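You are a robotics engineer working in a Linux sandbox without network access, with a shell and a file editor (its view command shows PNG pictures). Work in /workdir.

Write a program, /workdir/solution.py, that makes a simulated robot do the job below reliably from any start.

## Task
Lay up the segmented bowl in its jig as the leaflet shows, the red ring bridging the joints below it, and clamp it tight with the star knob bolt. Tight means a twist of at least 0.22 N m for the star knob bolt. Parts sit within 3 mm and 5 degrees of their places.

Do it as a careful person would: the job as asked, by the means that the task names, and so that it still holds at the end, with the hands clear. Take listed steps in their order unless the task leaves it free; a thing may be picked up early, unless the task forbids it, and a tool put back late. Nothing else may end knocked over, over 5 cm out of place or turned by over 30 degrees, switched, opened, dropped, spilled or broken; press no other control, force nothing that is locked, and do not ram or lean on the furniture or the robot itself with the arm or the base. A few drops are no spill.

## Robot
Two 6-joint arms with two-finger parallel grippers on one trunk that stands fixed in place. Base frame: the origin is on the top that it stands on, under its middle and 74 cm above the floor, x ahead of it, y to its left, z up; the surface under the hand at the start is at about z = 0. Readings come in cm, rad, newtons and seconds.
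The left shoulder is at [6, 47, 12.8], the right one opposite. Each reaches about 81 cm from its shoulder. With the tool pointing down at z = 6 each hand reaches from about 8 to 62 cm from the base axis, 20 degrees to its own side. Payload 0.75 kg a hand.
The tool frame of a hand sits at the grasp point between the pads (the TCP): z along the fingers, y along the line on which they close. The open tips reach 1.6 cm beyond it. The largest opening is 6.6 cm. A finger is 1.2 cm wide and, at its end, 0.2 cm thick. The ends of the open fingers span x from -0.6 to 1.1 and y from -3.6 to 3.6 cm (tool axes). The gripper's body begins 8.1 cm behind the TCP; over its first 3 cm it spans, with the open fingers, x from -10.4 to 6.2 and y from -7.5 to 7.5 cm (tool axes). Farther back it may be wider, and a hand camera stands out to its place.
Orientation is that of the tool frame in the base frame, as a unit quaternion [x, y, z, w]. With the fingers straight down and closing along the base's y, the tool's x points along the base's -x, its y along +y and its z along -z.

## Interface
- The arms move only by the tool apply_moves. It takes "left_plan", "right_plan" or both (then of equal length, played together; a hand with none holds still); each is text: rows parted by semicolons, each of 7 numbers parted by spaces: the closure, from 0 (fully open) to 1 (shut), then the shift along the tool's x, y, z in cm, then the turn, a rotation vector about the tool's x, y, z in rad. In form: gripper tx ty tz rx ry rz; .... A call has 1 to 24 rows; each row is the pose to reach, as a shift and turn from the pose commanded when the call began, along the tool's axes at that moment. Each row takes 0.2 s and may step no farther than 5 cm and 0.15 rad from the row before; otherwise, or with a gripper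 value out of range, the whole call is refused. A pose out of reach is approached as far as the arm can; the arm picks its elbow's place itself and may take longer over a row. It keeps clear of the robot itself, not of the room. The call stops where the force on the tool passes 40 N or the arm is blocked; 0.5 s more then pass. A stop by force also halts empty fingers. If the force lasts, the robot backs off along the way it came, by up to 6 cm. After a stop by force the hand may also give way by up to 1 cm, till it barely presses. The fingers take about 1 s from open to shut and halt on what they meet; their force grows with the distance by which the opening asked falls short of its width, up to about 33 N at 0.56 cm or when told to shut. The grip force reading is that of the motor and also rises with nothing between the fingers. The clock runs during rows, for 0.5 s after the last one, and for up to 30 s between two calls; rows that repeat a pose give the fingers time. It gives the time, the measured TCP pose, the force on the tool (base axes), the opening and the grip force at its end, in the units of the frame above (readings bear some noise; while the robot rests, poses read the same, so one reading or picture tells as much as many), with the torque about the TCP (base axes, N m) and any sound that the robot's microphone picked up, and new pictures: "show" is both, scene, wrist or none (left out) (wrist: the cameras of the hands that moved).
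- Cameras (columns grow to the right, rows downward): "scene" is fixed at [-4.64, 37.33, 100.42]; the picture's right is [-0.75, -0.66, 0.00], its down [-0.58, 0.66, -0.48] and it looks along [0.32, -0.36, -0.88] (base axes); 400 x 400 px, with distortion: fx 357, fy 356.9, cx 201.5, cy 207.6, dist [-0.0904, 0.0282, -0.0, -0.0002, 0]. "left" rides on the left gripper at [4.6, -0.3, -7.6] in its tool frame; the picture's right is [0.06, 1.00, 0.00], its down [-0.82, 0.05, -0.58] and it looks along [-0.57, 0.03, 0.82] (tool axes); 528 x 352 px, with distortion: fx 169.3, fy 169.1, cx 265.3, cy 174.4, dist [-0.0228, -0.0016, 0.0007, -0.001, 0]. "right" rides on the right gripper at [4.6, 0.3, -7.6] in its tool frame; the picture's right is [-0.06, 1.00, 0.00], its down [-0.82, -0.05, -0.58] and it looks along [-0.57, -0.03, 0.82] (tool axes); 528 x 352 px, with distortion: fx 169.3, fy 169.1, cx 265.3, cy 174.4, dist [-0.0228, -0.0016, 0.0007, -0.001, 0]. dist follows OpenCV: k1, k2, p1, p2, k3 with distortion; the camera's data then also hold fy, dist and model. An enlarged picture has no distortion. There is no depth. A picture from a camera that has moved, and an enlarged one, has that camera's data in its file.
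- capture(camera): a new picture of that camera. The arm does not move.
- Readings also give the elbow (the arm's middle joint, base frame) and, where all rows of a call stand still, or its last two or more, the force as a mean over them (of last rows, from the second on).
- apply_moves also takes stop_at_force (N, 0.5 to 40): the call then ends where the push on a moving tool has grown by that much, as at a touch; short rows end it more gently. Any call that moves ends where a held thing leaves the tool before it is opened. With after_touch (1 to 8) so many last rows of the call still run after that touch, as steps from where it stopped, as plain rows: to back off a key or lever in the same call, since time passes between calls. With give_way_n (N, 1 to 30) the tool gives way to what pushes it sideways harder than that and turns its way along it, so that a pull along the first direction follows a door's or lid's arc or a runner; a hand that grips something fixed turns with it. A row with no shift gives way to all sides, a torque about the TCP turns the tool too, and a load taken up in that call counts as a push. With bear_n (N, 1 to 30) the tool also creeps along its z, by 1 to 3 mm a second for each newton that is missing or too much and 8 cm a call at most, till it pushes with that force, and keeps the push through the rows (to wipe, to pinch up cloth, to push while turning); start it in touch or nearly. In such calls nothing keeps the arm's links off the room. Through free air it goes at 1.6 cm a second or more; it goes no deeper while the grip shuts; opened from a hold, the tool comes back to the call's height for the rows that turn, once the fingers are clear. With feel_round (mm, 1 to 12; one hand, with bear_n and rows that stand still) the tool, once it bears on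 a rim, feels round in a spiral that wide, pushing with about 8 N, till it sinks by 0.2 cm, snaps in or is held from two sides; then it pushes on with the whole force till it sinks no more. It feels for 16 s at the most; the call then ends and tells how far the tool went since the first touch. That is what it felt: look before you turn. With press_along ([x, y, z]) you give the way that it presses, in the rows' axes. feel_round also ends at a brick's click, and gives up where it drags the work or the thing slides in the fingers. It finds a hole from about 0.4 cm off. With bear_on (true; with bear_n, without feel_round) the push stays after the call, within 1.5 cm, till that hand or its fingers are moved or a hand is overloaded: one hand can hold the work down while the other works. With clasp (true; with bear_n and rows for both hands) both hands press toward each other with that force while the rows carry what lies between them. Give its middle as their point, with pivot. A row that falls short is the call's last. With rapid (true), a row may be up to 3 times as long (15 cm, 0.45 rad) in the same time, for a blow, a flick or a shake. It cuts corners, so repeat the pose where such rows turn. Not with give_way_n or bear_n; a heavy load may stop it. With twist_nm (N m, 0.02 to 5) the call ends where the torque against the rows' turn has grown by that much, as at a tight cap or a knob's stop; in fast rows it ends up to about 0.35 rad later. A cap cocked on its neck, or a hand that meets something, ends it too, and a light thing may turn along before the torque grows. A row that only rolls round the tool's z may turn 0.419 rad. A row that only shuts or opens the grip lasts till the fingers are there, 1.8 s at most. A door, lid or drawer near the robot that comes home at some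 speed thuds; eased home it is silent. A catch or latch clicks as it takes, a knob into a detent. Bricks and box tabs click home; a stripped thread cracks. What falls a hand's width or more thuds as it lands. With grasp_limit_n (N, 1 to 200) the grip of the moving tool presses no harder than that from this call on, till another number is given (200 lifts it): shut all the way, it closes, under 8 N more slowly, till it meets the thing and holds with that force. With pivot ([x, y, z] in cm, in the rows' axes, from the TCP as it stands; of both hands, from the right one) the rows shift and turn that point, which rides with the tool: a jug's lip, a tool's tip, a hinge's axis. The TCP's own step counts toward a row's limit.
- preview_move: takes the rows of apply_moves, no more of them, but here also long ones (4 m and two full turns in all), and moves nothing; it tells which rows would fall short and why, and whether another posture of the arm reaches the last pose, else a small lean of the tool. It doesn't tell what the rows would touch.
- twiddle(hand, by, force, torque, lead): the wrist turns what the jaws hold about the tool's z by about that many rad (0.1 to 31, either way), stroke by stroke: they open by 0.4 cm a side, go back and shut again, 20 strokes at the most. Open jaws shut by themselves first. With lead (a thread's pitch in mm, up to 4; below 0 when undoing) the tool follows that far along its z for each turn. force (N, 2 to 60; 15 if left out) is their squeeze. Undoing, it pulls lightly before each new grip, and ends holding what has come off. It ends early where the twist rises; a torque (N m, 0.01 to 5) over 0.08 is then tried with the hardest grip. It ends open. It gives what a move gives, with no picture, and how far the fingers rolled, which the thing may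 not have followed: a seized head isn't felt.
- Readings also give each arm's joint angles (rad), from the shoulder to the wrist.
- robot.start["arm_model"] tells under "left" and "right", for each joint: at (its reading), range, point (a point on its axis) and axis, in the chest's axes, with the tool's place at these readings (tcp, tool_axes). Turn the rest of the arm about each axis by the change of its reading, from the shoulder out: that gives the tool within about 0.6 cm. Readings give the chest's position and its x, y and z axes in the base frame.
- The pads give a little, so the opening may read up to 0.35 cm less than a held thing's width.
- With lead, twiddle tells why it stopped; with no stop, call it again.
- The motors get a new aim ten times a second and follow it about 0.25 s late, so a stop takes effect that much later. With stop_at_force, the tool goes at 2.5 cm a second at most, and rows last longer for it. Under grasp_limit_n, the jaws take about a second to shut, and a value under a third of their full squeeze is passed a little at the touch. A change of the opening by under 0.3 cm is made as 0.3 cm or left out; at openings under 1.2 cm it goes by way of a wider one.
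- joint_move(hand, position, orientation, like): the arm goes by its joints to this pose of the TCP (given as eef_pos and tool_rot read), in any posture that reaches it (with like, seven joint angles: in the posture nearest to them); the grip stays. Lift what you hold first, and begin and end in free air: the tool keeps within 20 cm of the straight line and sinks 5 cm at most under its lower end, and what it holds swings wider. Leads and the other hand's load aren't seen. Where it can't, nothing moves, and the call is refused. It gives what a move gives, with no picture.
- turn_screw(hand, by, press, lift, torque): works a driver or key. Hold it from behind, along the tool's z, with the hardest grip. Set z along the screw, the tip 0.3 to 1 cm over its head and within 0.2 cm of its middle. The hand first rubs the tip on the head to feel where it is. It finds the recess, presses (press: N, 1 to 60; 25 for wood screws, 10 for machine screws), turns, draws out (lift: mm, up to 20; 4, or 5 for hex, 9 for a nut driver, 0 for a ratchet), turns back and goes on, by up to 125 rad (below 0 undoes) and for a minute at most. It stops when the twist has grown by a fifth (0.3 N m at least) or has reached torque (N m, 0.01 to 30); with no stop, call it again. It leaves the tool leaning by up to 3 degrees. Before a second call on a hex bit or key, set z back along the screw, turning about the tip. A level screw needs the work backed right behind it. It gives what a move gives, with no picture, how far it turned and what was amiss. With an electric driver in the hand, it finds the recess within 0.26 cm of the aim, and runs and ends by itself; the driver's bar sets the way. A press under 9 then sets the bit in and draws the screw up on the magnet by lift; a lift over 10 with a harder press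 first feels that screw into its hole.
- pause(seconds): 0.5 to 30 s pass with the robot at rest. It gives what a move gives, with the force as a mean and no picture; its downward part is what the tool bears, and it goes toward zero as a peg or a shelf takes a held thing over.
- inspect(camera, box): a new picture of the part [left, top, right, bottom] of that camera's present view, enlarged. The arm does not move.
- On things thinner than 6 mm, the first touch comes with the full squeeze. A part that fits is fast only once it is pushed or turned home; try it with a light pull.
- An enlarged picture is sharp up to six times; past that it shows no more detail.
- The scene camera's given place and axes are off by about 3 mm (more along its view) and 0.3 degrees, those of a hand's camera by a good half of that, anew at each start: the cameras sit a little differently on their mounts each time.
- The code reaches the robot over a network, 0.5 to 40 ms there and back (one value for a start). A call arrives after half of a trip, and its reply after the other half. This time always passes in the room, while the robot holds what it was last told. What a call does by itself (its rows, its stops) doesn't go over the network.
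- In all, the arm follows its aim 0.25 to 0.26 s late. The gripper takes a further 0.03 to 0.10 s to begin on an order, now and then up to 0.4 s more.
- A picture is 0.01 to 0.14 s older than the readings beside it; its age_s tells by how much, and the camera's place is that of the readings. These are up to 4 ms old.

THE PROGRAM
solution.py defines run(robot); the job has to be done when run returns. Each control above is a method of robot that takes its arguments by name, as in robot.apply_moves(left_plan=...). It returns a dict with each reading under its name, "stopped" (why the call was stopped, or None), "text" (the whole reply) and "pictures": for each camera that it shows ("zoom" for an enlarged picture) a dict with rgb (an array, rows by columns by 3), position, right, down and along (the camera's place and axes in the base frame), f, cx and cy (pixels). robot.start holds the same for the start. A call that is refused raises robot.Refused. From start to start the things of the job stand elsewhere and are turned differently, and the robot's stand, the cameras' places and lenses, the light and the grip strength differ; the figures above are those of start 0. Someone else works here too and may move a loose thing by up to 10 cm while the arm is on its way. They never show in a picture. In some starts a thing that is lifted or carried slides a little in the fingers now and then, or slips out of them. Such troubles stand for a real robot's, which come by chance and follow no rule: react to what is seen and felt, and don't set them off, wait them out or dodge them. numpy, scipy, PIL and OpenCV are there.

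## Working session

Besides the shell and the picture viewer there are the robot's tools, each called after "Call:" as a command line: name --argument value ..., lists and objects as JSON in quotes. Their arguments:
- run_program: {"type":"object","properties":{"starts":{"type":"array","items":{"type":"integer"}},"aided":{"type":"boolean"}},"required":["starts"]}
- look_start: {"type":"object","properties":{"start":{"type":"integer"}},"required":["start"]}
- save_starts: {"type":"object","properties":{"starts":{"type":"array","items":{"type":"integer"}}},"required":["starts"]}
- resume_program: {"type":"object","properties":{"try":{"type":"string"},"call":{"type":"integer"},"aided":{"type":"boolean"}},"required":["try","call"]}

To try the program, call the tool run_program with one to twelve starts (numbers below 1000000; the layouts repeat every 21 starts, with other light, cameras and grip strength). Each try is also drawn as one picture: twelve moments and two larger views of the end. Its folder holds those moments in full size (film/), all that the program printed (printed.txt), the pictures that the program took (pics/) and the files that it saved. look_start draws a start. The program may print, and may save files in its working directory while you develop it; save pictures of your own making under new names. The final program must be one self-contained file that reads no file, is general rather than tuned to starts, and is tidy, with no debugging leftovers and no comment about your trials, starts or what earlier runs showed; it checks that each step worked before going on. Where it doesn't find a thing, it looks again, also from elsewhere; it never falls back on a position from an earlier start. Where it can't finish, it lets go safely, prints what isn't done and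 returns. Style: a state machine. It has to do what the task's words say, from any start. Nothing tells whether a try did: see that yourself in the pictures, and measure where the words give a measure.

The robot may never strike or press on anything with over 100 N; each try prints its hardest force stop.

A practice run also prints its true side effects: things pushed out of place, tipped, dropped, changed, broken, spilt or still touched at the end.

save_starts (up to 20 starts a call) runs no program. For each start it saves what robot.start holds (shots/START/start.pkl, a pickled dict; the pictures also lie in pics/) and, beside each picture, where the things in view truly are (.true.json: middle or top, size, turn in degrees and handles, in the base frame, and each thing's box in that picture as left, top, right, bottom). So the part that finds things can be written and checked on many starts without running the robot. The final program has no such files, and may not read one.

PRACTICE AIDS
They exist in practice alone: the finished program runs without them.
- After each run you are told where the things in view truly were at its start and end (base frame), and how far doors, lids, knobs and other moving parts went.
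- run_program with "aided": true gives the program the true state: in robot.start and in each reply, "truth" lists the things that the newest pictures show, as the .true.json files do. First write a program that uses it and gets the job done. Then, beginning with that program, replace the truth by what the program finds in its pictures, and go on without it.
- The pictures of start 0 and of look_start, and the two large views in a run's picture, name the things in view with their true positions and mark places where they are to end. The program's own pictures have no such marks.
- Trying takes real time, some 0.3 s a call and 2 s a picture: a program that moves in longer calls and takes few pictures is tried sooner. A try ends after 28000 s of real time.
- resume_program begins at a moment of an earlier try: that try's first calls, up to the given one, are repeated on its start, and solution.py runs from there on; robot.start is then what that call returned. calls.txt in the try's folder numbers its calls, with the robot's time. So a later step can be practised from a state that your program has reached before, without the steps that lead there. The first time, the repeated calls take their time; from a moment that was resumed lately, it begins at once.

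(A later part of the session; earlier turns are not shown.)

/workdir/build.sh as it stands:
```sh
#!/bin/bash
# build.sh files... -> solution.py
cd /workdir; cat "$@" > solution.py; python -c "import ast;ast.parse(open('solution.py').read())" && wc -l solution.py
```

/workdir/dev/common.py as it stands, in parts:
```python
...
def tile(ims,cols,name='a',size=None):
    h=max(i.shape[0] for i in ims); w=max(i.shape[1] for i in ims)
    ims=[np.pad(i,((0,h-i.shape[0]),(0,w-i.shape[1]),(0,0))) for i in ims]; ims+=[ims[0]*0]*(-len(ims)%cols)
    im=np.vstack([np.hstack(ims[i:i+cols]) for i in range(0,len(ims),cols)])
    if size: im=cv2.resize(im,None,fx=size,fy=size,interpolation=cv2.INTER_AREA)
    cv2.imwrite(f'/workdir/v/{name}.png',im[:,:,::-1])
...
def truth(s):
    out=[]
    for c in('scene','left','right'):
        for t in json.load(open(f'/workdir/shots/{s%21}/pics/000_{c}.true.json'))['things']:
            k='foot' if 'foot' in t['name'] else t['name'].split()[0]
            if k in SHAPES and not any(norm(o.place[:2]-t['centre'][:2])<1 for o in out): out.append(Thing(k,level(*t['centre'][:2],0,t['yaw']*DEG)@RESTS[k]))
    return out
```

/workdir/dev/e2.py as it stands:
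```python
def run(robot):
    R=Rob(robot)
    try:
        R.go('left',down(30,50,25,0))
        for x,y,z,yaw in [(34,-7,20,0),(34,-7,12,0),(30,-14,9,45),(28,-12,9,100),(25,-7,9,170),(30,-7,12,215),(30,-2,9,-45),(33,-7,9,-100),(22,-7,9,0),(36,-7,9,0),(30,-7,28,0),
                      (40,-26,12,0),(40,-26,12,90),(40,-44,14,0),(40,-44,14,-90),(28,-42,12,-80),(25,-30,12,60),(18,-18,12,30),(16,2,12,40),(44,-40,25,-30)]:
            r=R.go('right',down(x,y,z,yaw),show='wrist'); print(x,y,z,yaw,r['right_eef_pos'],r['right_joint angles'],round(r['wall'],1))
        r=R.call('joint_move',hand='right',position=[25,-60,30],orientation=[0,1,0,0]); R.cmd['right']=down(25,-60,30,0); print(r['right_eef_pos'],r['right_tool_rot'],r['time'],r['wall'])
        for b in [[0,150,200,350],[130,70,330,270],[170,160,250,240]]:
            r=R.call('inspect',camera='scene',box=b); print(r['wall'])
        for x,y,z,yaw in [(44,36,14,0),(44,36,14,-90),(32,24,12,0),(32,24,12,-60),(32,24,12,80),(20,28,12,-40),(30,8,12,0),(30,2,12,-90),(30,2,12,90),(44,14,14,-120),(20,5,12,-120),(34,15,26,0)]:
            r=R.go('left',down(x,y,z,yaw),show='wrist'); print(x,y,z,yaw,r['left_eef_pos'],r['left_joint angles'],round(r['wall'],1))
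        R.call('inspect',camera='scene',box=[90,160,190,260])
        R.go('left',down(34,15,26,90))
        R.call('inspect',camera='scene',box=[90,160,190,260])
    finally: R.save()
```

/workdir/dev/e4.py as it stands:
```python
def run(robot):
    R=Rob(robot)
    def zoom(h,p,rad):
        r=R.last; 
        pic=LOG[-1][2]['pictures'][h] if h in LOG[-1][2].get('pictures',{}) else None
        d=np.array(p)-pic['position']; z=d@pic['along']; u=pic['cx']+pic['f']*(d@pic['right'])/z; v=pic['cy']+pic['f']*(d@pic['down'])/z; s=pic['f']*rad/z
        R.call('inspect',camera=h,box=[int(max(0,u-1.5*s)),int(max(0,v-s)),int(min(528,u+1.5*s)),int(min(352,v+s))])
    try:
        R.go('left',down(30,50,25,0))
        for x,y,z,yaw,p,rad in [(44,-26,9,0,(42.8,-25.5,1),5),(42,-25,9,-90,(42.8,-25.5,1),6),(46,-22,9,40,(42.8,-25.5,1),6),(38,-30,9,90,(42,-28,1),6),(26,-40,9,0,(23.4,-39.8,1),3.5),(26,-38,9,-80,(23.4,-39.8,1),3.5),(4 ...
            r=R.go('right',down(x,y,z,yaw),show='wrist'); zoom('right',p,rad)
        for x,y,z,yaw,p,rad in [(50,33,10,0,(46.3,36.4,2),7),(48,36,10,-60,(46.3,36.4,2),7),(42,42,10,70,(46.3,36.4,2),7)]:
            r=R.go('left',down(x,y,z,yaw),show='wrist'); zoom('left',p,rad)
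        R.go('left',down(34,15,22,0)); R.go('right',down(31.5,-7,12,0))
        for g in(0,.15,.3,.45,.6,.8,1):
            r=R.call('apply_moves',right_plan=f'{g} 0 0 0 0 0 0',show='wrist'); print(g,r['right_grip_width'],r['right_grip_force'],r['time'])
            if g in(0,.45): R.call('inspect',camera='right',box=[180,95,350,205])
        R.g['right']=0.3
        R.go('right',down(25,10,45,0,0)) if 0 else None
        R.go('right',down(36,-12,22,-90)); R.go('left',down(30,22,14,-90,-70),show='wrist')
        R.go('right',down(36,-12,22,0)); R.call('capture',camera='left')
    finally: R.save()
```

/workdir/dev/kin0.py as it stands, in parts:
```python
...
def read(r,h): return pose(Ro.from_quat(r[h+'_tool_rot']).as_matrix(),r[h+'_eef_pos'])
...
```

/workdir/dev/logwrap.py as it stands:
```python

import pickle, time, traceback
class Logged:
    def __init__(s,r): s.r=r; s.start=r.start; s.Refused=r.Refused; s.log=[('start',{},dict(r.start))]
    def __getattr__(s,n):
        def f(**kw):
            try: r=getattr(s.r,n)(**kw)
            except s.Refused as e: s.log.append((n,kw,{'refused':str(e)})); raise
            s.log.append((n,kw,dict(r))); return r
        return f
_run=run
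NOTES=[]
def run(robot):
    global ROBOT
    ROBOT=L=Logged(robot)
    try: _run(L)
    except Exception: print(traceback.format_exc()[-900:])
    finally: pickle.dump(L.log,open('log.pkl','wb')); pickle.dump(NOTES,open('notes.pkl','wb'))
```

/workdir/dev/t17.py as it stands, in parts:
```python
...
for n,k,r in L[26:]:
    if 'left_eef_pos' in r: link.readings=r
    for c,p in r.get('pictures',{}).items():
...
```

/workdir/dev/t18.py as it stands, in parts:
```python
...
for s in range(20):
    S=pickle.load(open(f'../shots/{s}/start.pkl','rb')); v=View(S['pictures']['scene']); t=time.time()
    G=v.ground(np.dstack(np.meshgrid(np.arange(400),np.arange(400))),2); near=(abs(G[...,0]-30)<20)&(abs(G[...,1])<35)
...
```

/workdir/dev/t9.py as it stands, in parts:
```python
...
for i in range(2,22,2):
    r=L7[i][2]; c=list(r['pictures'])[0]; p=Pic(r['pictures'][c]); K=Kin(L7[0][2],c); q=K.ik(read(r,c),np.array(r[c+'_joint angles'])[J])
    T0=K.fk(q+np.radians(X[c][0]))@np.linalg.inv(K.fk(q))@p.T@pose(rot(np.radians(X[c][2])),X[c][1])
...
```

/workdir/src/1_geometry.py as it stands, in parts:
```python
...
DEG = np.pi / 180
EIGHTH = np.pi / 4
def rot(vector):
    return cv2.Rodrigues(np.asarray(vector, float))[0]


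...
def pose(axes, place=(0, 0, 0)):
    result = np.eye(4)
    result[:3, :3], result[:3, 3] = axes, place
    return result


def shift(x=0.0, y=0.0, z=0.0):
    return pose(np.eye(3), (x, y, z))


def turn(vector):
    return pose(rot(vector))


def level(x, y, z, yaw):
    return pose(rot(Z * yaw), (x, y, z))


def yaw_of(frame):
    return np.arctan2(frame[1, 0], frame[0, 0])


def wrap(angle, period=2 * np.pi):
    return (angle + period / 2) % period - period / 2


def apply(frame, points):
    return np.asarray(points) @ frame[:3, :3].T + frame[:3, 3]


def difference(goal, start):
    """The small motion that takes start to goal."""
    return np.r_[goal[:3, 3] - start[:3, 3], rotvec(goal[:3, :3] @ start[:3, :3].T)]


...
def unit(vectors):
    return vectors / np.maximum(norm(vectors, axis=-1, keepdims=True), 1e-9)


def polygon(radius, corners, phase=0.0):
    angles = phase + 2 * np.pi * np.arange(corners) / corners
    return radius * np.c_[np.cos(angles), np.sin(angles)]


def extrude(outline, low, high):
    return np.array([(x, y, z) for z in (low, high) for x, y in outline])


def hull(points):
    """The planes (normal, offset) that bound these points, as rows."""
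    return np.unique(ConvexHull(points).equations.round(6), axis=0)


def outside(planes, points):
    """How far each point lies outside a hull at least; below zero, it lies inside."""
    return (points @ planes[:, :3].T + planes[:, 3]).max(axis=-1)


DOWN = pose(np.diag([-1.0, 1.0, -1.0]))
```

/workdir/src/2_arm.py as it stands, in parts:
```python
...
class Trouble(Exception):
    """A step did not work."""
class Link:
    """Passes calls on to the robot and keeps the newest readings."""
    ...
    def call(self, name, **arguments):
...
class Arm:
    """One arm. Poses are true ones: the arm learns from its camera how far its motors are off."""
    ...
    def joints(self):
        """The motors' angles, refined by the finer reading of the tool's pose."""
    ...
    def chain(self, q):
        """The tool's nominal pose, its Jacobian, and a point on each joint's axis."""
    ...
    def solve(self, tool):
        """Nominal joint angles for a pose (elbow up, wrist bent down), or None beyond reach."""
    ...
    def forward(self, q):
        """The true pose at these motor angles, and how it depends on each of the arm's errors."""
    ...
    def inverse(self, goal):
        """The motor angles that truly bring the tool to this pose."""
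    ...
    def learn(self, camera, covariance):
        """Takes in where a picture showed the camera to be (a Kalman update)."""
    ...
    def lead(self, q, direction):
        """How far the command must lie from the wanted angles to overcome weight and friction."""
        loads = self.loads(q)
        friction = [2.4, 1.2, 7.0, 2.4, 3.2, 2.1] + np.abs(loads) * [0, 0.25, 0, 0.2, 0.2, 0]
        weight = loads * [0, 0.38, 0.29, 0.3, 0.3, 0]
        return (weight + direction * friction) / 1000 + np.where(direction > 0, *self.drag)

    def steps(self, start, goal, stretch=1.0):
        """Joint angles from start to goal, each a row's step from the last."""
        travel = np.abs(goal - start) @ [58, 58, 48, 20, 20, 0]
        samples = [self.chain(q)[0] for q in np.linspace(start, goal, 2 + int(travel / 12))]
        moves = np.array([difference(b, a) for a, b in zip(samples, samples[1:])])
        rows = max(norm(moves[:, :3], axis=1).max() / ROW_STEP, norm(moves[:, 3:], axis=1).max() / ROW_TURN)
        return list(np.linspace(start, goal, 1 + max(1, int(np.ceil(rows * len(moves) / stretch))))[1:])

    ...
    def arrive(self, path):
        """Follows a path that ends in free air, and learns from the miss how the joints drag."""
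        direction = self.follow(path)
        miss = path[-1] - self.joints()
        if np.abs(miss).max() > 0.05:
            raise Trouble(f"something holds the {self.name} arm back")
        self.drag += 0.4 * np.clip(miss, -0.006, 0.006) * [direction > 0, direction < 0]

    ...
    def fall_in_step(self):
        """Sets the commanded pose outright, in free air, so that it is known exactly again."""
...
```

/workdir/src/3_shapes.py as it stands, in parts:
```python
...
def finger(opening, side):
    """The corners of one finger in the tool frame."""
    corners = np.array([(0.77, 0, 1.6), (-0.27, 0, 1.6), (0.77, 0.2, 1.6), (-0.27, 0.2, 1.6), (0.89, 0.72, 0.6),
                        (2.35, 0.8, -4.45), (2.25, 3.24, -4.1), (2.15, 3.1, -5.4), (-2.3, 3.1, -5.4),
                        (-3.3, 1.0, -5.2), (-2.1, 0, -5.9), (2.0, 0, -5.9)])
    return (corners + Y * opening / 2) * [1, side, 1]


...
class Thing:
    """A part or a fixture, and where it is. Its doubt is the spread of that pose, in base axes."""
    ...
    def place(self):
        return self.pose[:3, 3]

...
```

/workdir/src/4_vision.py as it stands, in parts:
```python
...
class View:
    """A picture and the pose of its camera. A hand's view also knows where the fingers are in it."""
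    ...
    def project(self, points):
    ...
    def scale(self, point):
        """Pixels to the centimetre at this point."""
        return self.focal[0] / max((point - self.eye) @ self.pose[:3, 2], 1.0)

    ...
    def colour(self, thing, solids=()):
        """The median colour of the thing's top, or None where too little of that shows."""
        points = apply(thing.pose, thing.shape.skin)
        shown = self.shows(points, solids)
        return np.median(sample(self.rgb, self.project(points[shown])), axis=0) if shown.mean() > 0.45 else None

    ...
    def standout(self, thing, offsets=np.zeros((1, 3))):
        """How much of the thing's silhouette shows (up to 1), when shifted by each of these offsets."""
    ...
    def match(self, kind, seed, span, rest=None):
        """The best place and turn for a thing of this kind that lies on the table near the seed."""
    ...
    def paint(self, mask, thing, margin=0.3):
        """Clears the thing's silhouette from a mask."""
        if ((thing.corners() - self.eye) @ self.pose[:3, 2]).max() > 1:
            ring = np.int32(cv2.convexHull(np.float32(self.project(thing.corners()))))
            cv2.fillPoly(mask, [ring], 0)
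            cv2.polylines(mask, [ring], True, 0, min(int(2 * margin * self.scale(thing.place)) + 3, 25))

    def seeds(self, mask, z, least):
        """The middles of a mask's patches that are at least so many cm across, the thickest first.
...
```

```bash
cd /workdir && cat > src/5_world.py <<'E'

# -------------------------------------------------------------------------------------------- world

TABLE_AHEAD, TABLE_BEHIND, TABLE_ASIDE, LEAFLET_AHEAD = 39.5, 38.0, 61.0, 20.5
ROBOT_FEET = [((0, 0), 5.0), ((6, 47), 10.5), ((6, -47), 10.5)]
LOOSE = (0.4, 0.4, 0, 0, 0, 0.08)


def wood(colour):
    """The kinds of thing that can have this colour."""
    red, green, blue = np.log(colour + 8)
    if red - green > 0.55:
        return ("red",)
    if red - blue < 0.12:
        return ("spacer", "pale") if colour[1] > 110 else ()
    return ("pale", "block") if colour[1] > 110 else ("dark", "foot", "block")


class World:
    """What is known of the bench. The jig's place, as the scene camera shows it, is the datum."""

    def __init__(self, link):
        self.link, self.things, self.jig, self.leaflet = link, [], None, None

    def all(self):
        return [self.jig, self.leaflet, *self.things]

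    def of_kind(self, kind):
        return [thing for thing in self.things if thing.kind == kind]

    def missing(self):
        return WANTED - Counter(thing.kind for thing in self.things)

    def on_table(self, points, margin=0.0):
        """Which points lie over the open part of the table."""
        x, y, _ = np.moveaxis(points - self.jig.place, -1, 0)
        free = (x < TABLE_AHEAD - 1 - margin) & (x > margin - TABLE_BEHIND) & (abs(y) < TABLE_ASIDE - 1 - margin)
        x, y, _ = np.moveaxis(points - self.leaflet.place, -1, 0)
        free &= (x < -margin) | (abs(y) > 21 + margin)
        for centre, radius in ROBOT_FEET:
            free &= norm(points[..., :2] - centre, axis=-1) > radius + margin
        return free

    def picture(self, arm=None, box=None):
        """A new view from a hand's camera, or else the scene camera, enlarged if a box is given."""
        camera = arm.name if arm else "scene"
        if box is None:
            return View(self.link.call("capture", camera=camera)["pictures"][camera], arm)
        return View(self.link.call("inspect", camera=camera, box=[int(v) for v in box])["pictures"]["zoom"], arm)

    def enlarge(self, view, centre, half):
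        """A new, enlarged view of the square of table round this point, or None if it is out of view."""
        pixels = view.project(extrude(polygon(half * np.sqrt(2), 4, EIGHTH) + centre[:2], 0, 3))
        low, high = np.clip([pixels.min(axis=0), pixels.max(axis=0)], 0, view.size)
        return self.picture(view.arm, [*low, *high]) if (high - low).min() > 15 else None

    def find_jig(self):
        """Finds the jig, and the leaflet behind it, with the scene camera."""
        view = self.picture()
        ground = view.ground(np.dstack(np.meshgrid(*map(np.arange, view.size))), RIM)
        near = (abs(ground[..., 0] - 30) < 22) & (abs(ground[..., 1]) < 35)
        bright = np.uint8(near & (view.light > np.median(view.light[near]) + 0.6))
        merit, jig = max((view.match("jig", seed, 7) for seed in view.seeds(bright, RIM, 4)),
                         key=lambda found: found[0], default=(0, None))
        close = merit > 0.5 and self.enlarge(view, jig.place, 14)
        if not close:
            return None
        _, jig = close.match("jig", jig.place, 1.5)
        if (close.fit([jig], reaches=(10, 6, 4, 3, 2))[0] or 0) < 0.4:
            return None
        self.jig = Thing("jig", level(*jig.place, wrap(yaw_of(jig.pose), EIGHTH)), np.zeros(6))
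        self.leaflet = Thing("leaflet", self.jig.pose @ shift(LEAFLET_AHEAD), (1.5, 1.5, 0, 0, 0, 0.02))
        view.fit([self.leaflet], reaches=(8, 6, 4, 3))
        return view

    def scan(self, view):
        """Goes over the whole table in enlarged pieces of the scene camera's view."""
        for x, y in itertools.product((-17, 13), (-45, -15, 15, 45)):
            piece = self.enlarge(view, self.jig.place + [x, y, 0], 18)
            if piece:
                self.discover(piece)

    def look(self, arm, held=None, box=None):
        """Takes a hand's picture, and corrects both the arm and the places of the things by it."""
        view = self.picture(arm, box)
        things = [t for t in (self.jig, *self.things) if t is not held and view.scale(t.place) > 3.5]
        before = [thing.pose for thing in things]
        if held:
            held.pose = view.tool @ held.in_hand
        view.support = dict(zip(things, view.fit(things, [self.leaflet, *[held] * bool(held)], camera=True)))
        for thing, old in zip(things, before):
            if (view.support[thing] or 0) < 0.45:
                thing.pose = old
        if max(filter(None, view.support.values()), default=0) > 0.55:
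            arm.learn(view.pose, view.doubt)
        else:
            view.pose, view.doubt = arm.camera()
        return view

    def discover(self, view):
        """Adds the things that the view shows on the table and that are not known yet."""
        ground = view.ground(np.dstack(np.meshgrid(*map(np.arange, view.size))), 1.5)
        table = np.uint8(self.on_table(ground) & (view.blind == 0))
        for thing in self.all():
            view.paint(table, thing)
        if table.sum() < 2000:
            return
        warm = view.warmth > np.median(view.warmth[table > 0]) + 0.25
        bright = view.light > np.median(view.light[table > 0]) + 0.6
        mask = table & np.uint8(warm | bright)
        for seed in view.seeds(mask, 1.5, 1.6):
            merit, thing = self.identify(view, seed)
            NOTES.append((len(self.link.robot.log) - 1, merit, thing and thing.kind, thing and thing.pose, thing and view.colour(thing)))
            if merit > 0.7:
                view.paint(mask, thing)
                self.things.append(thing)

    def identify(self, view, seed):
        """The thing that best explains the patch at the seed, and how well it does."""
        best = (0, None)
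        for kind in ("dark", "red", "foot", "spacer", "block"):
            merit, thing = view.match(kind, seed, 5 if kind == "foot" else 2.5)
            if merit > 0.4 and view.fit([thing], reaches=(4, 3, 2))[0]:
                best = max(best, (view.standout(thing)[0], thing), key=lambda found: found[0])
        return best

E
cat > src/6_planner.py <<'E'

# ------------------------------------------------------------------------------------------ planner

INWARD_LIMIT = 76.3 * DEG
PALM = np.array([(x, s * y) for x, y in ((6.2, 4), (3.5, 7.5), (-4, 7.5), (-10.4, 3.5)) for s in (-1, 1)])
BODY = np.vstack([extrude(PALM, -8.1, -12), extrude([(-12.5, -3), (-12.5, 3)], -11, -15),
                  extrude(polygon(4.5, 8), -12, -24)])
KNUCKLES = extrude([(x, y) for x in (-2.5, 2.5) for y in (-7, 7)], -5.8, -8.1)


class Room:
    """The obstacles as points, to tell which postures and ways are clear."""

    hulls = {}

    def __init__(self, world, without=None):
        self.world = world
        face = [(12 * t + back, y, 29 * t) for t in np.linspace(0, 1, 14) for y in np.linspace(-21, 21, 18)
                for back in (np.linspace(0, 20 * (1 - t), 6) if abs(y) == 21 else [0])]
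        columns = [(centre, radius, z) for centre, _ in ROBOT_FEET[1:]
                   for radius, z in ((10.5, 1), (8.5, 4), (8.5, 8), (8.5, 12), (8, 16))]
        columns += [((0, 0), 5 if z < 8 else 3.2, z) for z in range(1, 45, 3)]
        self.points = np.vstack([apply(world.leaflet.pose, face)]
                                + [extrude(polygon(r, int(r * 3)) + c, z, z)[:int(r * 3)] for c, r, z in columns]
                                + [apply(t.pose, np.vstack([t.shape.samples[::2, :3], t.shape.corners]))
                                   for t in (world.jig, *world.things) if t is not without])

    def hand(self, opening):
        key = round(opening, 1)
        if key not in self.hulls:
            pieces = [finger(key, -1), finger(key, 1), KNUCKLES, BODY]
            self.hulls[key] = [(points, hull(points)) for points in pieces]
        return self.hulls[key]

    def gap(self, corners, planes, frame, points):
        """How far a convex piece in this pose stays from the points, the table and the walls, at least."""
        placed = apply(frame, corners)
        x, y, _ = (placed - self.world.jig.place).T
        gap = min(placed[:, 2].min(), TABLE_AHEAD - x.max(), TABLE_ASIDE + y.min(), TABLE_ASIDE + 10 - y.max(), 3.0)
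        near = points[((points > placed.min(axis=0) - 3) & (points < placed.max(axis=0) + 3)).all(axis=1)]
        return min(gap, outside(planes @ inv(frame), near).min()) if len(near) else gap

    def clearance(self, tool, opening, held=None):
        """The gaps round the fingers, with what they hold, and round the rest of the hand."""
        points = self.points[norm(self.points[:, :2] - tool[:2, 3], axis=1) < 32]
        gaps = [self.gap(corners, planes, tool, points) for corners, planes in self.hand(opening)]
        load = [self.gap(held.shape.corners, planes, tool @ held.in_hand, points)
                for planes in held.shape.solids] if held else []
        return min(gaps[:2] + load), min(gaps[2:])

    def route(self, arm, goal, held=None):
        """Joint angles along a clear way to the goal, raised and drawn in as far as need be."""
        start = arm.joints()
        count = len(arm.steps(start, goal)) + 1
        times = np.linspace(0, 1, max(count, 5))[1:]
        tool, jacobian, _ = arm.chain((start + goal) / 2)
        inward = unit(np.r_[(arm.shoulder - tool[:3, 3])[:2], 0])
        ends = [self.clearance(arm.forward(q)[0], arm.opening, held) for q in (start, goal)]
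        needed = np.minimum(np.min(ends, axis=0) - 0.2, [1.5, 1.2])
        for lift, pull in ((0, 0), (3, 0), (3, 5), (7, 0), (7, 6), (5, 12), (13, 6), (13, 14), (7, -6), (20, 10)):
            bulge = np.linalg.solve(jacobian.T @ jacobian + np.eye(6), jacobian.T @ np.r_[lift * Z + pull * inward, 0, 0, 0])
            bulge[3:] = 0, -bulge[1] - bulge[2], 0
            path = start + np.outer(times, goal - start) + np.outer(np.sin(np.pi * times).clip(0) ** 0.7, bulge)
            if all(allowed(arm, q, 0) and (self.clearance(arm.forward(q)[0], arm.opening, held) >= needed).all()
                   for q in path[:-1]):
                return [*path[:-1], goal]
        raise Trouble(f"no clear way for the {arm.name} arm")

    def strain(self, arm, tool, opening, finger_gap=1.2):
        """How awkward a pose is for the arm, or None if it is out of reach or not clear."""
        q = arm.solve(tool)
        if q is None or q[2] < 0.5 or q[4] < 0.45 or not allowed(arm, q - arm.errors[:6], 0.06):
            return None
        fingers, body = self.clearance(tool, opening)
        if fingers < finger_gap or body < 1.0:
            return None
        return (max(0.8 - q[2], 0) * 2 + max(0.9 - q[4], 0) * 2 + max(abs(q[5]) - 2.6, 0)
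                + max(2.5 - body, 0) * 0.6 + max(0.3 - INWARD_LIMIT + q[0] * arm.side - 0.2, 0) * 4)

    def vantage(self, arm, point, distance, heading=None):
        """A pose from which the hand's camera sees this point well, facing this way if one is given."""
        away = unit(np.r_[(point - arm.shoulder)[:2], 0])
        sight = arm.mount[:3, 3] + distance * unit(np.array([-0.17, 0, 1]))
        found = []
        for yaw, lean in itertools.product(np.arange(-150, 151, 30) * DEG, np.array([0, 12, 24, 36]) * DEG):
            tool = turn(np.cross(away, Z) * lean) @ turn(Z * (np.arctan2(away[1], away[0]) + yaw)) @ DOWN
            tool[:3, 3] = point - tool[:3, :3] @ sight
            strain = self.strain(arm, tool, arm.opening, 2.5)
            if strain is not None:
                wanted = -arm.joints()[5] if heading is None else heading
                found.append((strain + 2 * lean + abs(yaw - wanted) * (0.3 if heading is None else 1), len(found), tool))
        if not found:
            raise Trouble(f"the {arm.name} camera cannot be brought to see the place")
        return min(found)[2]


def allowed(arm, q, margin):
    """Whether these motor angles are within the joints' ranges and keep the arm off the trunk."""
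    low, high = arm.limits.T
    return (q > low + margin).all() and (q < high - margin).all() and q[0] * arm.side < INWARD_LIMIT - margin / 4

E
cat > dev/e8.py <<'E'
def run(robot):
    link=Link(robot); A=[Arm(link,h) for h in('left','right')]; W=World(link)
    def park(a): return level(22,-41*a.side,24,0)@DOWN
    for a in A: a.fall_in_step(); a.arrive([a.inverse(park(a))])
    v=W.find_jig(); W.scan(v); print(W.jig.place.round(1),W.leaflet.place.round(1),dict(W.missing()))
    def go(a,T): a.arrive(Room(W).route(a,a.inverse(T)))
    for a in A:
        a.opening=4.8
        for d,h in((30,0),(24,-90*a.side),(17,60*a.side)):
            go(a,Room(W).vantage(a,W.jig.place+Z*FLOOR,d,h*DEG)); v=W.look(a)
        W.picture(a,[180,95,350,205])
        for x,y in((-18,26),(2,34),(20,36)):
            go(a,Room(W).vantage(a,W.jig.place+[x,-y*a.side,0],32,0)); v=W.look(a); W.discover(v)
        go(a,park(a))
    print(dict(W.missing()))
E
./build.sh src/*.py dev/e8.py dev/logwrap.py
cat > dev/sim.py <<'E'
# kinematic stand-in that only returns start pictures: catches plain bugs before a real run
from common import *
class Sim:
    Refused=KeyError
    def __init__(s,n):
        s.start=pickle.load(open(f'/workdir/shots/{n}/start.pkl','rb')); s.r=dict(s.start); l=Link(s); s.a={h:Arm(l,h) for h in('left','right')}; s.cmd={h:a.chain(a.joints())[0] for h,a in s.a.items()}; s.log=[]; s.rows=0
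    def put(s,h,T):
        a=s.a[h]; q=a.solve(T); q0=a.joints() if not hasattr(a,'q') else a.q; lo=q-a.lead(q,np.ones(6)); hi=q-a.lead(q,-np.ones(6)); a.q=q=np.clip(q0,lo,hi); s.cmd[h]=T; T=a.chain(q)[0]
        s.r[h+'_eef_pos']=T[:3,3]; s.r[h+'_tool_rot']=Rotation.from_matrix(T[:3,:3]).as_quat(); s.r[h+'_joint angles']=np.insert(q*a.signs,2,0)
    def apply_moves(s,**k):
        for h in s.a:
            if h+'_plan' in k:
                C=s.cmd[h]; rows=k[h+'_plan'].split(';'); assert len(rows)<=24; s.rows+=len(rows)
                for r in rows:
                    v=np.array(r.split(),float); T=C@pose(rot(v[4:]),v[1:4]); d=difference(T,s.cmd[h]); assert norm(d[:3])<5 and norm(d[3:])<.15,d; s.put(h,T); s.r[h+'_grip_width']=6.6*(1-v[0])
        return dict(s.r,pictures={})
    def joint_move(s,hand,position,orientation,like): s.put(hand,pose(Rotation.from_quat(orientation).as_matrix(),position)); return dict(s.r)
    def capture(s,camera): return {'pictures':s.start['pictures']}
    def inspect(s,camera,box): return {'pictures':{'zoom':s.start['pictures'][camera]}}
E
cd dev; python -c "
from sim import *
NOTES=[]
import common; common.NOTES=NOTES
exec(open('e8.py').read())
for n in (7,0):
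    t=time.time(); s=Sim(n); run(s); print(time.time()-t,s.rows)
"
```

```text
1028 solution.py
[26.9  3.2  0. ] [47.6  2.4  0. ] {'pale': 4, 'bolt': 1}Traceback (most recent call last):
  File "<string>", line 7, in <module>
    t=time.time(); s=Sim(n); run(s); print(time.time()-t,s.rows)
                             ~~~^^^
  File "<string>", line 13, in run
  File "/workdir/src/6_planner.py", line 93, in vantage
    raise Trouble(f"the {arm.name} camera cannot be brought to see the place")
common.Trouble: the right camera cannot be brought to see the place
```

```bash
cd /workdir && python - <<'E'
s=open('src/6_planner.py').read()
a=s.index("        away = unit(np.r_[(point - arm.shoulder)[:2], 0])"); b=s.index("            tool[:3, 3] = point")
s=s[:a]+'''        bearing = np.arctan2(*(point - arm.shoulder)[1::-1])
        sight = arm.mount[:3, 3] + distance * unit(np.array([-0.17, 0, 1]))
        leans = [(0, 0)] + [axis * angle * DEG for axis in polygon(1, 8, bearing) for angle in (12, 24, 36)]
        found = []
        for yaw, lean in itertools.product(np.arange(-150, 151, 30) * DEG, leans):
            tool = turn([*lean, 0]) @ turn(Z * (bearing + yaw)) @ DOWN
'''+s[b:]
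s=s.replace("strain + 2 * lean +","strain + 2 * norm(lean) +")
open('src/6_planner.py','w').write(s)
E
./build.sh src/*.py dev/e8.py dev/logwrap.py; cd dev; python -c "
from sim import *
NOTES=[]
import common; common.NOTES=NOTES
exec(open('e8.py').read())
for n in (7,0,4,12,17):
    t=time.time(); s=Sim(n); run(s); print(time.time()-t,s.rows)
"
```

```text
1029 solution.py
[26.9  3.2  0. ] [47.6  2.4  0. ] {'pale': 4, 'bolt': 1}
{'pale': 4, 'bolt': 1}
26.281434774398804 218
[31.7 -7.   0. ] [52.2 -6.3  0. ] {'pale': 4, 'bolt': 1, 'block': 1}
{'pale': 4, 'bolt': 1}
36.168747663497925 221
[26.6 -2.8  0. ] [47.3 -1.5  0. ] {'dark': 2, 'pale': 4, 'bolt': 1}
{'pale': 4, 'bolt': 1}
21.905694723129272 219
[32.6 -2.8 -0. ] [53.2 -2.1 -0. ] {'pale': 4, 'foot': 1, 'bolt': 1}
{'pale': 4, 'foot': 1, 'bolt': 1}
21.99291157722473 219
[32.   3.4  0. ] [52.5  2.9  0. ] {'pale': 4, 'bolt': 1}
{'pale': 4, 'bolt': 1}
25.934540033340454 210
```

Call:
run_program --starts '[2,3,4,6,8,12]'

```text
start 2: the program ran to its end; ended at 67 s after 42 calls; force stops 0; side effects: none; picture: runs/011_start2/film.png
truly, at the start (base frame, cm): dark segment middle [6.0, 22.8, 1.0], turned -3.0 degrees; pale segment middle [22.5, -48.4, 1.0], turned 171.0 degrees; dark segment middle [12.2, -2.7, 1.0], turned -74.0 degrees; pale segment middle [34.0, 34.1, 1.0], turned -145.0 degrees; dark segment middle [6.7, -26.7, 1.0], turned 103.0 degrees; pale segment middle [14.8, -13.7, 1.0], turned 161.0 degrees; dark segment middle [52.3, -40.5, 1.0], turned -6.0 degrees; pale segment middle [18.7, -24.5, 1.0], turned -130.0 degrees; red segment middle [32.8, -26.5, 1.0], turned -127.0 degrees; red segment middle [44.3, 2.3, 1.0], turned -50.0 degrees; red segment middle [28.9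, 8.7, 1.0], turned -33.0 degrees; red segment middle [39.1, -37.0, 1.0], turned -163.0 degrees; red segment middle [28.6, 21.2, 1.0], turned 47.0 degrees; red segment middle [28.0, -37.5, 1.0], turned 74.0 degrees; red segment middle [44.3, -14.8, 1.0], turned 119.0 degrees; red segment middle [46.9, -7.4, 1.0], turned 95.0 degrees
truly, at the end (base frame, cm): dark segment middle [6.0, 22.8, 1.0], turned -3.0 degrees; pale segment middle [22.5, -48.4, 1.0], turned 171.0 degrees; dark segment middle [12.2, -2.7, 1.0], turned -74.0 degrees; pale segment middle [34.0, 34.1, 1.0], turned -145.0 degrees; dark segment middle [6.7, -26.7, 1.0], turned 103.0 degrees; pale segment middle [14.8, -13.7, 1.0], turned 161.0 degrees; dark segment middle [52.3, -40.5, 1.0], turned -6.0 degrees; pale segment middle [18.7, -24.5, 1.0], turned -130.0 degrees; red segment middle [32.8, -26.5, 1.0], turned -127.0 degrees; red segment middle [44.3, 2.3, 1.0], turned -50.0 degrees; red segment middle [28.9, 8.7, 1.0], turned -33.0 degrees; red segment middle [39.1, -37.0, 1.0], turned -163.0 degrees; red segment middle [28.6, 21.2, 1.0], turned 47.0 degrees; red segment middle [28.0, -37.5, 1.0], turned 74.0 degrees; red segment middle [44.3, -14.8, 1.0], turned 119.0 degrees; red segment middle [46.9, -7.4, 1.0], turned 95.0 degrees
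[30.9 -6.5 -0. ] [51.4 -6.5 -0. ] {'pale': 4, 'spacer': 1, 'bolt': 1}
{'pale': 4, 'bolt': 1}

start 3: the program ran to its end; ended at 67 s after 42 calls; force stops 0; side effects: none; picture: runs/011_start3/film.png
truly, at the start (base frame, cm): dark segment middle [28.7, 9.3, 1.0], turned 164.0 degrees; pale segment middle [20.1, -18.6, 1.0], turned -119.0 degrees; dark segment middle [19.6, 37.2, 1.0], turned -166.0 degrees; pale segment middle [46.6, 13.5, 1.0], turned -163.0 degrees; dark segment middle [30.3, -40.9, 1.0], turned -5.0 degrees; pale segment middle [45.8, -2.0, 1.0], turned 111.0 degrees; dark segment middle [28.4, -54.7, 1.0], turned -12.0 degrees; pale segment middle [30.1, -30.6, 1.0], turned -15.0 degrees; red segment middle [7.5, -33.4, 1.0], turned 50.0 degrees; red segment middle [26.5, 22.1, 1.0], turned 167.0 degrees; red segment middle [13.4, 2.2, 1.0], turned 120.0 degrees; red segment middle [46.5, -51.0, 1.0], turned 103.0 degrees; red segment middle [17.0, 22.3, 1.0], turned 106.0 degrees; red segment middle [39.2, -28.3, 1.0], turned 62.0 degrees; red segment middle [42.3, -19.1, 1.0], turned -100.0 degrees; red segment middle [40.2, 9.4, 1.0], turned 172.0 degrees
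truly, at the end (base frame, cm): dark segment middle [28.7, 9.3, 1.0], turned 164.0 degrees; pale segment middle [20.1, -18.6, 1.0], turned -119.0 degrees; dark segment middle [19.6, 37.2, 1.0], turned -166.0 degrees; pale segment middle [46.6, 13.5, 1.0], turned -163.0 degrees; dark segment middle [30.3, -40.9, 1.0], turned -5.0 degrees; pale segment middle [45.8, -2.0, 1.0], turned 111.0 degrees; dark segment middle [28.4, -54.7, 1.0], turned -12.0 degrees; pale segment middle [30.1, -30.6, 1.0], turned -15.0 degrees; red segment middle [7.5, -33.4, 1.0], turned 50.0 degrees; red segment middle [26.5, 22.1, 1.0], turned 167.0 degrees; red segment middle [13.4, 2.2, 1.0], turned 120.0 degrees; red segment middle [46.5, -51.0, 1.0], turned 103.0 degrees; red segment middle [39.2, -28.3, 1.0], turned 62.0 degrees; red segment middle [42.3, -19.1, 1.0], turned -100.0 degrees; red segment middle [40.2, 9.4, 1.0], turned 172.0 degrees; bowl foot middle [50.0, 27.6, 1.4], turned 13.0 degrees
[31.  -5.8 -0. ] [51.8 -5.7 -0. ] {'pale': 4, 'bolt': 1, 'block': 1}
{'pale': 4, 'bolt': 1, 'block': 1}

start 4: the program ran to its end; ended at 66 s after 42 calls; force stops 0; side effects: none; picture: runs/011_start4/film.png
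truly, at the start (base frame, cm): dark segment middle [27.8, 31.7, 1.0], turned 57.0 degrees; pale segment middle [7.1, -31.6, 1.0], turned 61.0 degrees; dark segment middle [37.0, -20.8, 1.0], turned -147.0 degrees; pale segment middle [32.0, 18.1, 1.0], turned 22.0 degrees; dark segment middle [39.6, -41.0, 1.0], turned 167.0 degrees; pale segment middle [21.2, 24.4, 1.0], turned -100.0 degrees; dark segment middle [32.4, -32.3, 1.0], turned -28.0 degrees; pale segment middle [39.4, -6.4, 1.0], turned -85.0 degrees; red segment middle [24.8, -16.6, 1.0], turned -173.0 degrees; red segment middle [24.4, 17.0, 1.0], turned 154.0 degrees; red segment middle [10.5, 7.5, 1.0], turned 6.0 degrees; red segment middle [7.2, -22.9, 1.0], turned 174.0 degrees; red segment middle [41.8, 27.7, 1.0], turned 75.0 degrees; red segment middle [48.6, -29.8, 1.0], turned 72.0 degrees; red segment middle [9.6, -3.0, 1.0], turned 132.0 degrees; red segment middle [40.1, 12.3, 1.0], turned 1.0 degrees
truly, at the end (base frame, cm): dark segment middle [27.8, 31.7, 1.0], turned 57.0 degrees; pale segment middle [7.1, -31.6, 1.0], turned 61.0 degrees; dark segment middle [37.0, -20.8, 1.0], turned -147.0 degrees; pale segment middle [32.0, 18.1, 1.0], turned 22.0 degrees; dark segment middle [39.6, -41.0, 1.0], turned 167.0 degrees; dark segment middle [32.4, -32.3, 1.0], turned -28.0 degrees; pale segment middle [39.4, -6.4, 1.0], turned -85.0 degrees; red segment middle [24.8, -16.6, 1.0], turned -173.0 degrees; red segment middle [24.4, 17.0, 1.0], turned 154.0 degrees; red segment middle [10.5, 7.5, 1.0], turned 6.0 degrees; red segment middle [7.2, -22.9, 1.0], turned 174.0 degrees; red segment middle [41.8, 27.7, 1.0], turned 75.0 degrees; red segment middle [48.6, -29.8, 1.0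], turned 72.0 degrees; red segment middle [9.6, -3.0, 1.0], turned 132.0 degrees; red segment middle [40.1, 12.3, 1.0], turned 1.0 degrees; bowl foot middle [46.3, 41.7, 1.4], turned -55.0 degrees
[26.5 -2.7  0. ] [47.3 -2.4  0. ] {'dark': 1, 'pale': 4, 'bolt': 1}
{'pale': 4, 'bolt': 1}

start 6: the program ran to its end; ended at 69 s after 42 calls; force stops 0; side effects: none; picture: runs/011_start6/film.png
truly, at the start (base frame, cm): dark segment middle [47.1, -2.7, 1.0], turned -24.0 degrees; pale segment middle [21.6, -46.0, 1.0], turned 50.0 degrees; dark segment middle [46.7, 8.7, 1.0], turned -138.0 degrees; pale segment middle [7.6, 25.2, 1.0], turned 126.0 degrees; dark segment middle [29.1, -25.2, 1.0], turned 175.0 degrees; pale segment middle [37.8, 13.2, 1.0], turned 46.0 degrees; dark segment middle [13.4, -27.8, 1.0], turned -107.0 degrees; pale segment middle [44.0, -24.8, 1.0], turned -19.0 degrees; red segment middle [38.5, -55.0, 1.0], turned 94.0 degrees; red segment middle [14.6, 1.1, 1.0], turned 161.0 degrees; red segment middle [18.3, -17.3, 1.0], turned -147.0 degrees; red segment middle [33.9, -33.5, 1.0], turned -63.0 degrees; red segment middle [53.6, 25.7, 1.0], turned 68.0 degrees; red segment middle [47.1, -14.4, 1.0], turned 40.0 degrees; red segment middle [24.0, -35.3, 1.0], turned -118.0 degrees; red segment middle [38.5, 22.0, 1.0], turned 102.0 degrees
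truly, at the end (base frame, cm): dark segment middle [47.1, -2.7, 1.0], turned -24.0 degrees; pale segment middle [21.6, -46.0, 1.0], turned 50.0 degrees; dark segment middle [46.7, 8.7, 1.0], turned -138.0 degrees; pale segment middle [7.6, 25.2, 1.0], turned 126.0 degrees; dark segment middle [29.1, -25.2, 1.0], turned 175.0 degrees; pale segment middle [37.8, 13.2, 1.0], turned 46.0 degrees; dark segment middle [13.4, -27.8, 1.0], turned -107.0 degrees; pale segment middle [44.0, -24.8, 1.0], turned -19.0 degrees; red segment middle [38.5, -55.0, 1.0], turned 94.0 degrees; red segment middle [14.6, 1.1, 1.0], turned 161.0 degrees; red segment middle [18.3, -17.3, 1.0], turned -147.0 degrees; red segment middle [33.9, -33.5, 1.0], turned -63.0 degrees; red segment middle [53.6, 25.7, 1.0], turned 68.0 degrees; red segment middle [47.1, -14.4, 1.0], turned 40.0 degrees; red segment middle [24.0, -35.3, 1.0], turned -118.0 degrees; red segment middle [38.5, 22.0, 1.0], turned 102.0 degrees
[31.2 -7.6  0. ] [52.2 -7.7  0. ] {'dark': 1, 'pale': 4, 'bolt': 1}
{'pale': 4, 'bolt': 1}

start 8: the program ran to its end; ended at 66 s after 42 calls; force stops 0; side effects: none; picture: runs/011_start8/film.png
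truly, at the start (base frame, cm): dark segment middle [47.8, 21.2, 1.0], turned -79.0 degrees; pale segment middle [60.0, -42.4, 1.0], turned 146.0 degrees; dark segment middle [46.0, -11.3, 1.0], turned 91.0 degrees; pale segment middle [14.0, 23.5, 1.0], turned -36.0 degrees; dark segment middle [43.8, -19.5, 1.0], turned 92.0 degrees; pale segment middle [33.8, 14.2, 1.0], turned -150.0 degrees; dark segment middle [42.7, -26.8, 1.0], turned 33.0 degrees; pale segment middle [30.4, -23.7, 1.0], turned 172.0 degrees; red segment middle [14.1, -12.3, 1.0], turned -9.0 degrees; red segment middle [13.0, 11.3, 1.0], turned -164.0 degrees; red segment middle [20.5, 8.9, 1.0], turned 108.0 degrees; red segment middle [23.5, -50.1, 1.0], turned -62.0 degrees; red segment middle [42.5, 36.3, 1.0], turned -88.0 degrees; red segment middle [43.4, -39.2, 1.0], turned -20.0 degrees; red segment middle [11.1, -24.5, 1.0], turned 126.0 degrees; red segment middle [32.6, 25.2, 1.0], turned -123.0 degrees
truly, at the end (base frame, cm): dark segment middle [47.8, 21.2, 1.0], turned -79.0 degrees; pale segment middle [60.0, -42.4, 1.0], turned 146.0 degrees; dark segment middle [46.0, -11.3, 1.0], turned 91.0 degrees; pale segment middle [14.0, 23.5, 1.0], turned -36.0 degrees; dark segment middle [43.8, -19.5, 1.0], turned 92.0 degrees; pale segment middle [33.8, 14.2, 1.0], turned -150.0 degrees; dark segment middle [42.7, -26.8, 1.0], turned 33.0 degrees; pale segment middle [30.4, -23.7, 1.0], turned 172.0 degrees; red segment middle [14.1, -12.3, 1.0], turned -9.0 degrees; red segment middle [13.0, 11.3, 1.0], turned -164.0 degrees; red segment middle [20.5, 8.9, 1.0], turned 108.0 degrees; red segment middle [23.5, -50.1, 1.0], turned -62.0 degrees; red segment middle [42.5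, 36.3, 1.0], turned -88.0 degrees; red segment middle [43.4, -39.2, 1.0], turned -20.0 degrees; red segment middle [11.1, -24.5, 1.0], turned 126.0 degrees; red segment middle [32.6, 25.2, 1.0], turned -123.0 degrees
[31.6 -7.1 -0. ] [52. -7. -0.] {'pale': 4, 'red': 1, 'spacer': 1, 'bolt': 1, 'block': 1}
{'pale': 4, 'spacer': 1, 'bolt': 1}

start 12: the program ran to its end; ended at 67 s after 42 calls; force stops 0; side effects: none; picture: runs/011_start12/film.png
truly, at the start (base frame, cm): dark segment middle [14.8, 23.5, 1.0], turned -88.0 degrees; pale segment middle [55.0, -41.7, 1.0], turned -62.0 degrees; dark segment middle [44.8, 29.4, 1.0], turned 170.0 degrees; pale segment middle [31.7, 18.7, 1.0], turned 12.0 degrees; dark segment middle [13.6, -29.0, 1.0], turned 76.0 degrees; pale segment middle [45.4, 6.8, 1.0], turned -159.0 degrees; dark segment middle [42.8, -32.3, 1.0], turned 74.0 degrees; pale segment middle [26.0, -22.0, 1.0], turned -14.0 degrees; red segment middle [11.5, -4.7, 1.0], turned -14.0 degrees; red segment middle [38.7, 15.6, 1.0], turned -146.0 degrees; red segment middle [21.1, 12.1, 1.0], turned 135.0 degrees; red segment middle [44.7, -13.1, 1.0], turned -145.0 degrees; red segment middle [53.9, 25.2, 1.0], turned 180.0 degrees; red segment middle [30.4, -44.1, 1.0], turned -63.0 degrees; red segment middle [17.1, 3.9, 1.0], turned 83.0 degrees; red segment middle [47.2, -3.4, 1.0], turned -19.0 degrees
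truly, at the end (base frame, cm): dark segment middle [14.8, 23.5, 1.0], turned -88.0 degrees; pale segment middle [55.0, -41.7, 1.0], turned -62.0 degrees; dark segment middle [44.8, 29.4, 1.0], turned 170.0 degrees; pale segment middle [31.7, 18.7, 1.0], turned 12.0 degrees; dark segment middle [13.6, -29.0, 1.0], turned 76.0 degrees; pale segment middle [45.4, 6.8, 1.0], turned -159.0 degrees; dark segment middle [42.8, -32.3, 1.0], turned 74.0 degrees; pale segment middle [26.0, -22.0, 1.0], turned -14.0 degrees; red segment middle [11.5, -4.7, 1.0], turned -14.0 degrees; red segment middle [38.7, 15.6, 1.0], turned -146.0 degrees; red segment middle [21.1, 12.1, 1.0], turned 135.0 degrees; red segment middle [44.7, -13.1, 1.0], turned -145.0 degrees; red segment middle [53.9, 25.2, 1.0], turned 180.0 degrees; red segment middle [30.4, -44.1, 1.0], turned -63.0 degrees; red segment middle [17.1, 3.9, 1.0], turned 83.0 degrees; red segment middle [47.2, -3.4, 1.0], turned -19.0 degrees
[32.2 -2.6  0. ] [53.2 -2.3  0. ] {'pale': 4, 'red': 1, 'foot': 1, 'bolt': 1}
{'pale': 4, 'bolt': 1}
```

```bash
cd /workdir/dev
cat > t19.py <<'E'
from common import *
import common
rows=[]
for s in(2,3,4,6,8,12):
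    N=pickle.load(open(f'../runs/011_start{s}/notes.pkl','rb')); tr=truth(s); L=load(f'011_start{s}')
    E=[]
    for i,m,k,T,c in N:
        if k is None: continue
        t=min(tr,key=lambda t:norm(t.place[:2]-T[:2,3])); d=norm(t.place[:2]-T[:2,3]); tk=t.kind if d<3 else '?'
        if m>.7 and d<3: E.append([*(T[:2,3]-t.place[:2]),wrap(yaw_of(T)-yaw_of(t.pose))/DEG*(tk!='foot')])
        rows.append((s,L[i][1]['camera'][0],m,k,tk,T[:2,3],c))
    E=np.array(E); print(s,len(N),len(E),'mean',E.mean(0),'sd',E.std(0),'max',abs(E).max(0))
for k in('dark','pale','red','foot'):
    R=[r for r in rows if r[4]==k and r[2]>.7 and r[6] is not None]; C=np.array([r[6] for r in R]); l=np.log(C+8); F=np.c_[[r[2] for r in R],l[:,0]-l[:,1],l[:,1]-l[:,2],C[:,1]]
    print(k,Counter(r[3] for r in R),F.min(0),F.max(0))
for r in rows:
    if r[4]=='?' and r[2]>.55: l=np.log(r[6]+8) if r[6] is not None else np.zeros(3); print(r[0],r[1],round(r[2],2),r[3],r[5].round(),np.array([l[0]-l[1],l[1]-l[2],np.exp(l[1])-8]))
print([(r[0],r[4],r[3],round(float(r[2]),2)) for r in rows if r[4]!='?' and .55<r[2]<.85])
E
python t19.py
```

```text
2 65 16 mean [-0.65  0.54  0.08] sd [0.06 0.09 0.3 ] max [0.73 0.71 0.63]
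3 78 18 mean [-0.14  1.27 26.09] sd [ 0.67  0.54 69.27] max [  1.22   2.6  163.  ]
4 73 17 mean [ 0.11 -0.75  0.13] sd [ 0.55  0.84 26.22] max [ 2.03  2.6  84.99]
6 95 17 mean [-0.21 -0.66 -3.49] sd [ 0.6   0.49 11.76] max [ 1.83  1.94 50.  ]
8 74 16 mean [ 0.1  -0.13  7.47] sd [ 0.09  0.12 27.95] max [  0.22   0.49 115.71]
12 87 16 mean [ 0.73 -0.62  0.2 ] sd [0.19 0.29 1.06] max [1.12 1.2  3.98]
dark Counter({'dark': 20, 'red': 4}) [ 0.71  0.13  0.1  69.14] [  1.     0.35   0.3  157.87]
pale Counter({'dark': 19, 'spacer': 7, 'red': 1}) [  0.71  -0.01   0.07 151.75] [  0.96   0.17   0.25 254.  ]
red Counter({'red': 49}) [ 0.7   0.24  0.   53.41] [  1.     0.81   0.38 163.85]Traceback (most recent call last):
  File "/workdir/dev/t19.py", line 14, in <module>
    R=[r for r in rows if r[4]==k and r[2]>.7 and r[6] is not None]; C=np.array([r[6] for r in R]); l=np.log(C+8); F=np.c_[[r[2] for r in R],l[:,0]-l[:,1],l[:,1]-l[:,2],C[:,1]]
                                                                                                                                             ~^^^^^
IndexError: too many indices for array: array is 1-dimensional, but 2 were indexed
```

```bash
cd /workdir/dev; cat > t20.py <<'E'
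from common import *
rows=[]
for s in(2,3,4,6,8,12):
    N=pickle.load(open(f'../runs/011_start{s}/notes.pkl','rb')); tr=truth(s); L=load(f'011_start{s}')
    best=sorted([(np.log(c[0]/c[1]),i) for i,m,k,T,c in N if k=='red' and m>.7 and c is not None and L[i][0]=='inspect'])[0][1]
    rows.append([L[best][2]['pictures']['zoom']['rgb']]+[[r['pictures'][h]['rgb'] for n,k,r in L[1:] if n=='capture' and k['camera']==h][j][:200] for h,j in(('left',2),('right',4))])
tile([np.hstack([r[0],np.vstack(r[1:])]) for r in rows],2,size=.9)
E
python t20.py
```

```text
(no output)
```

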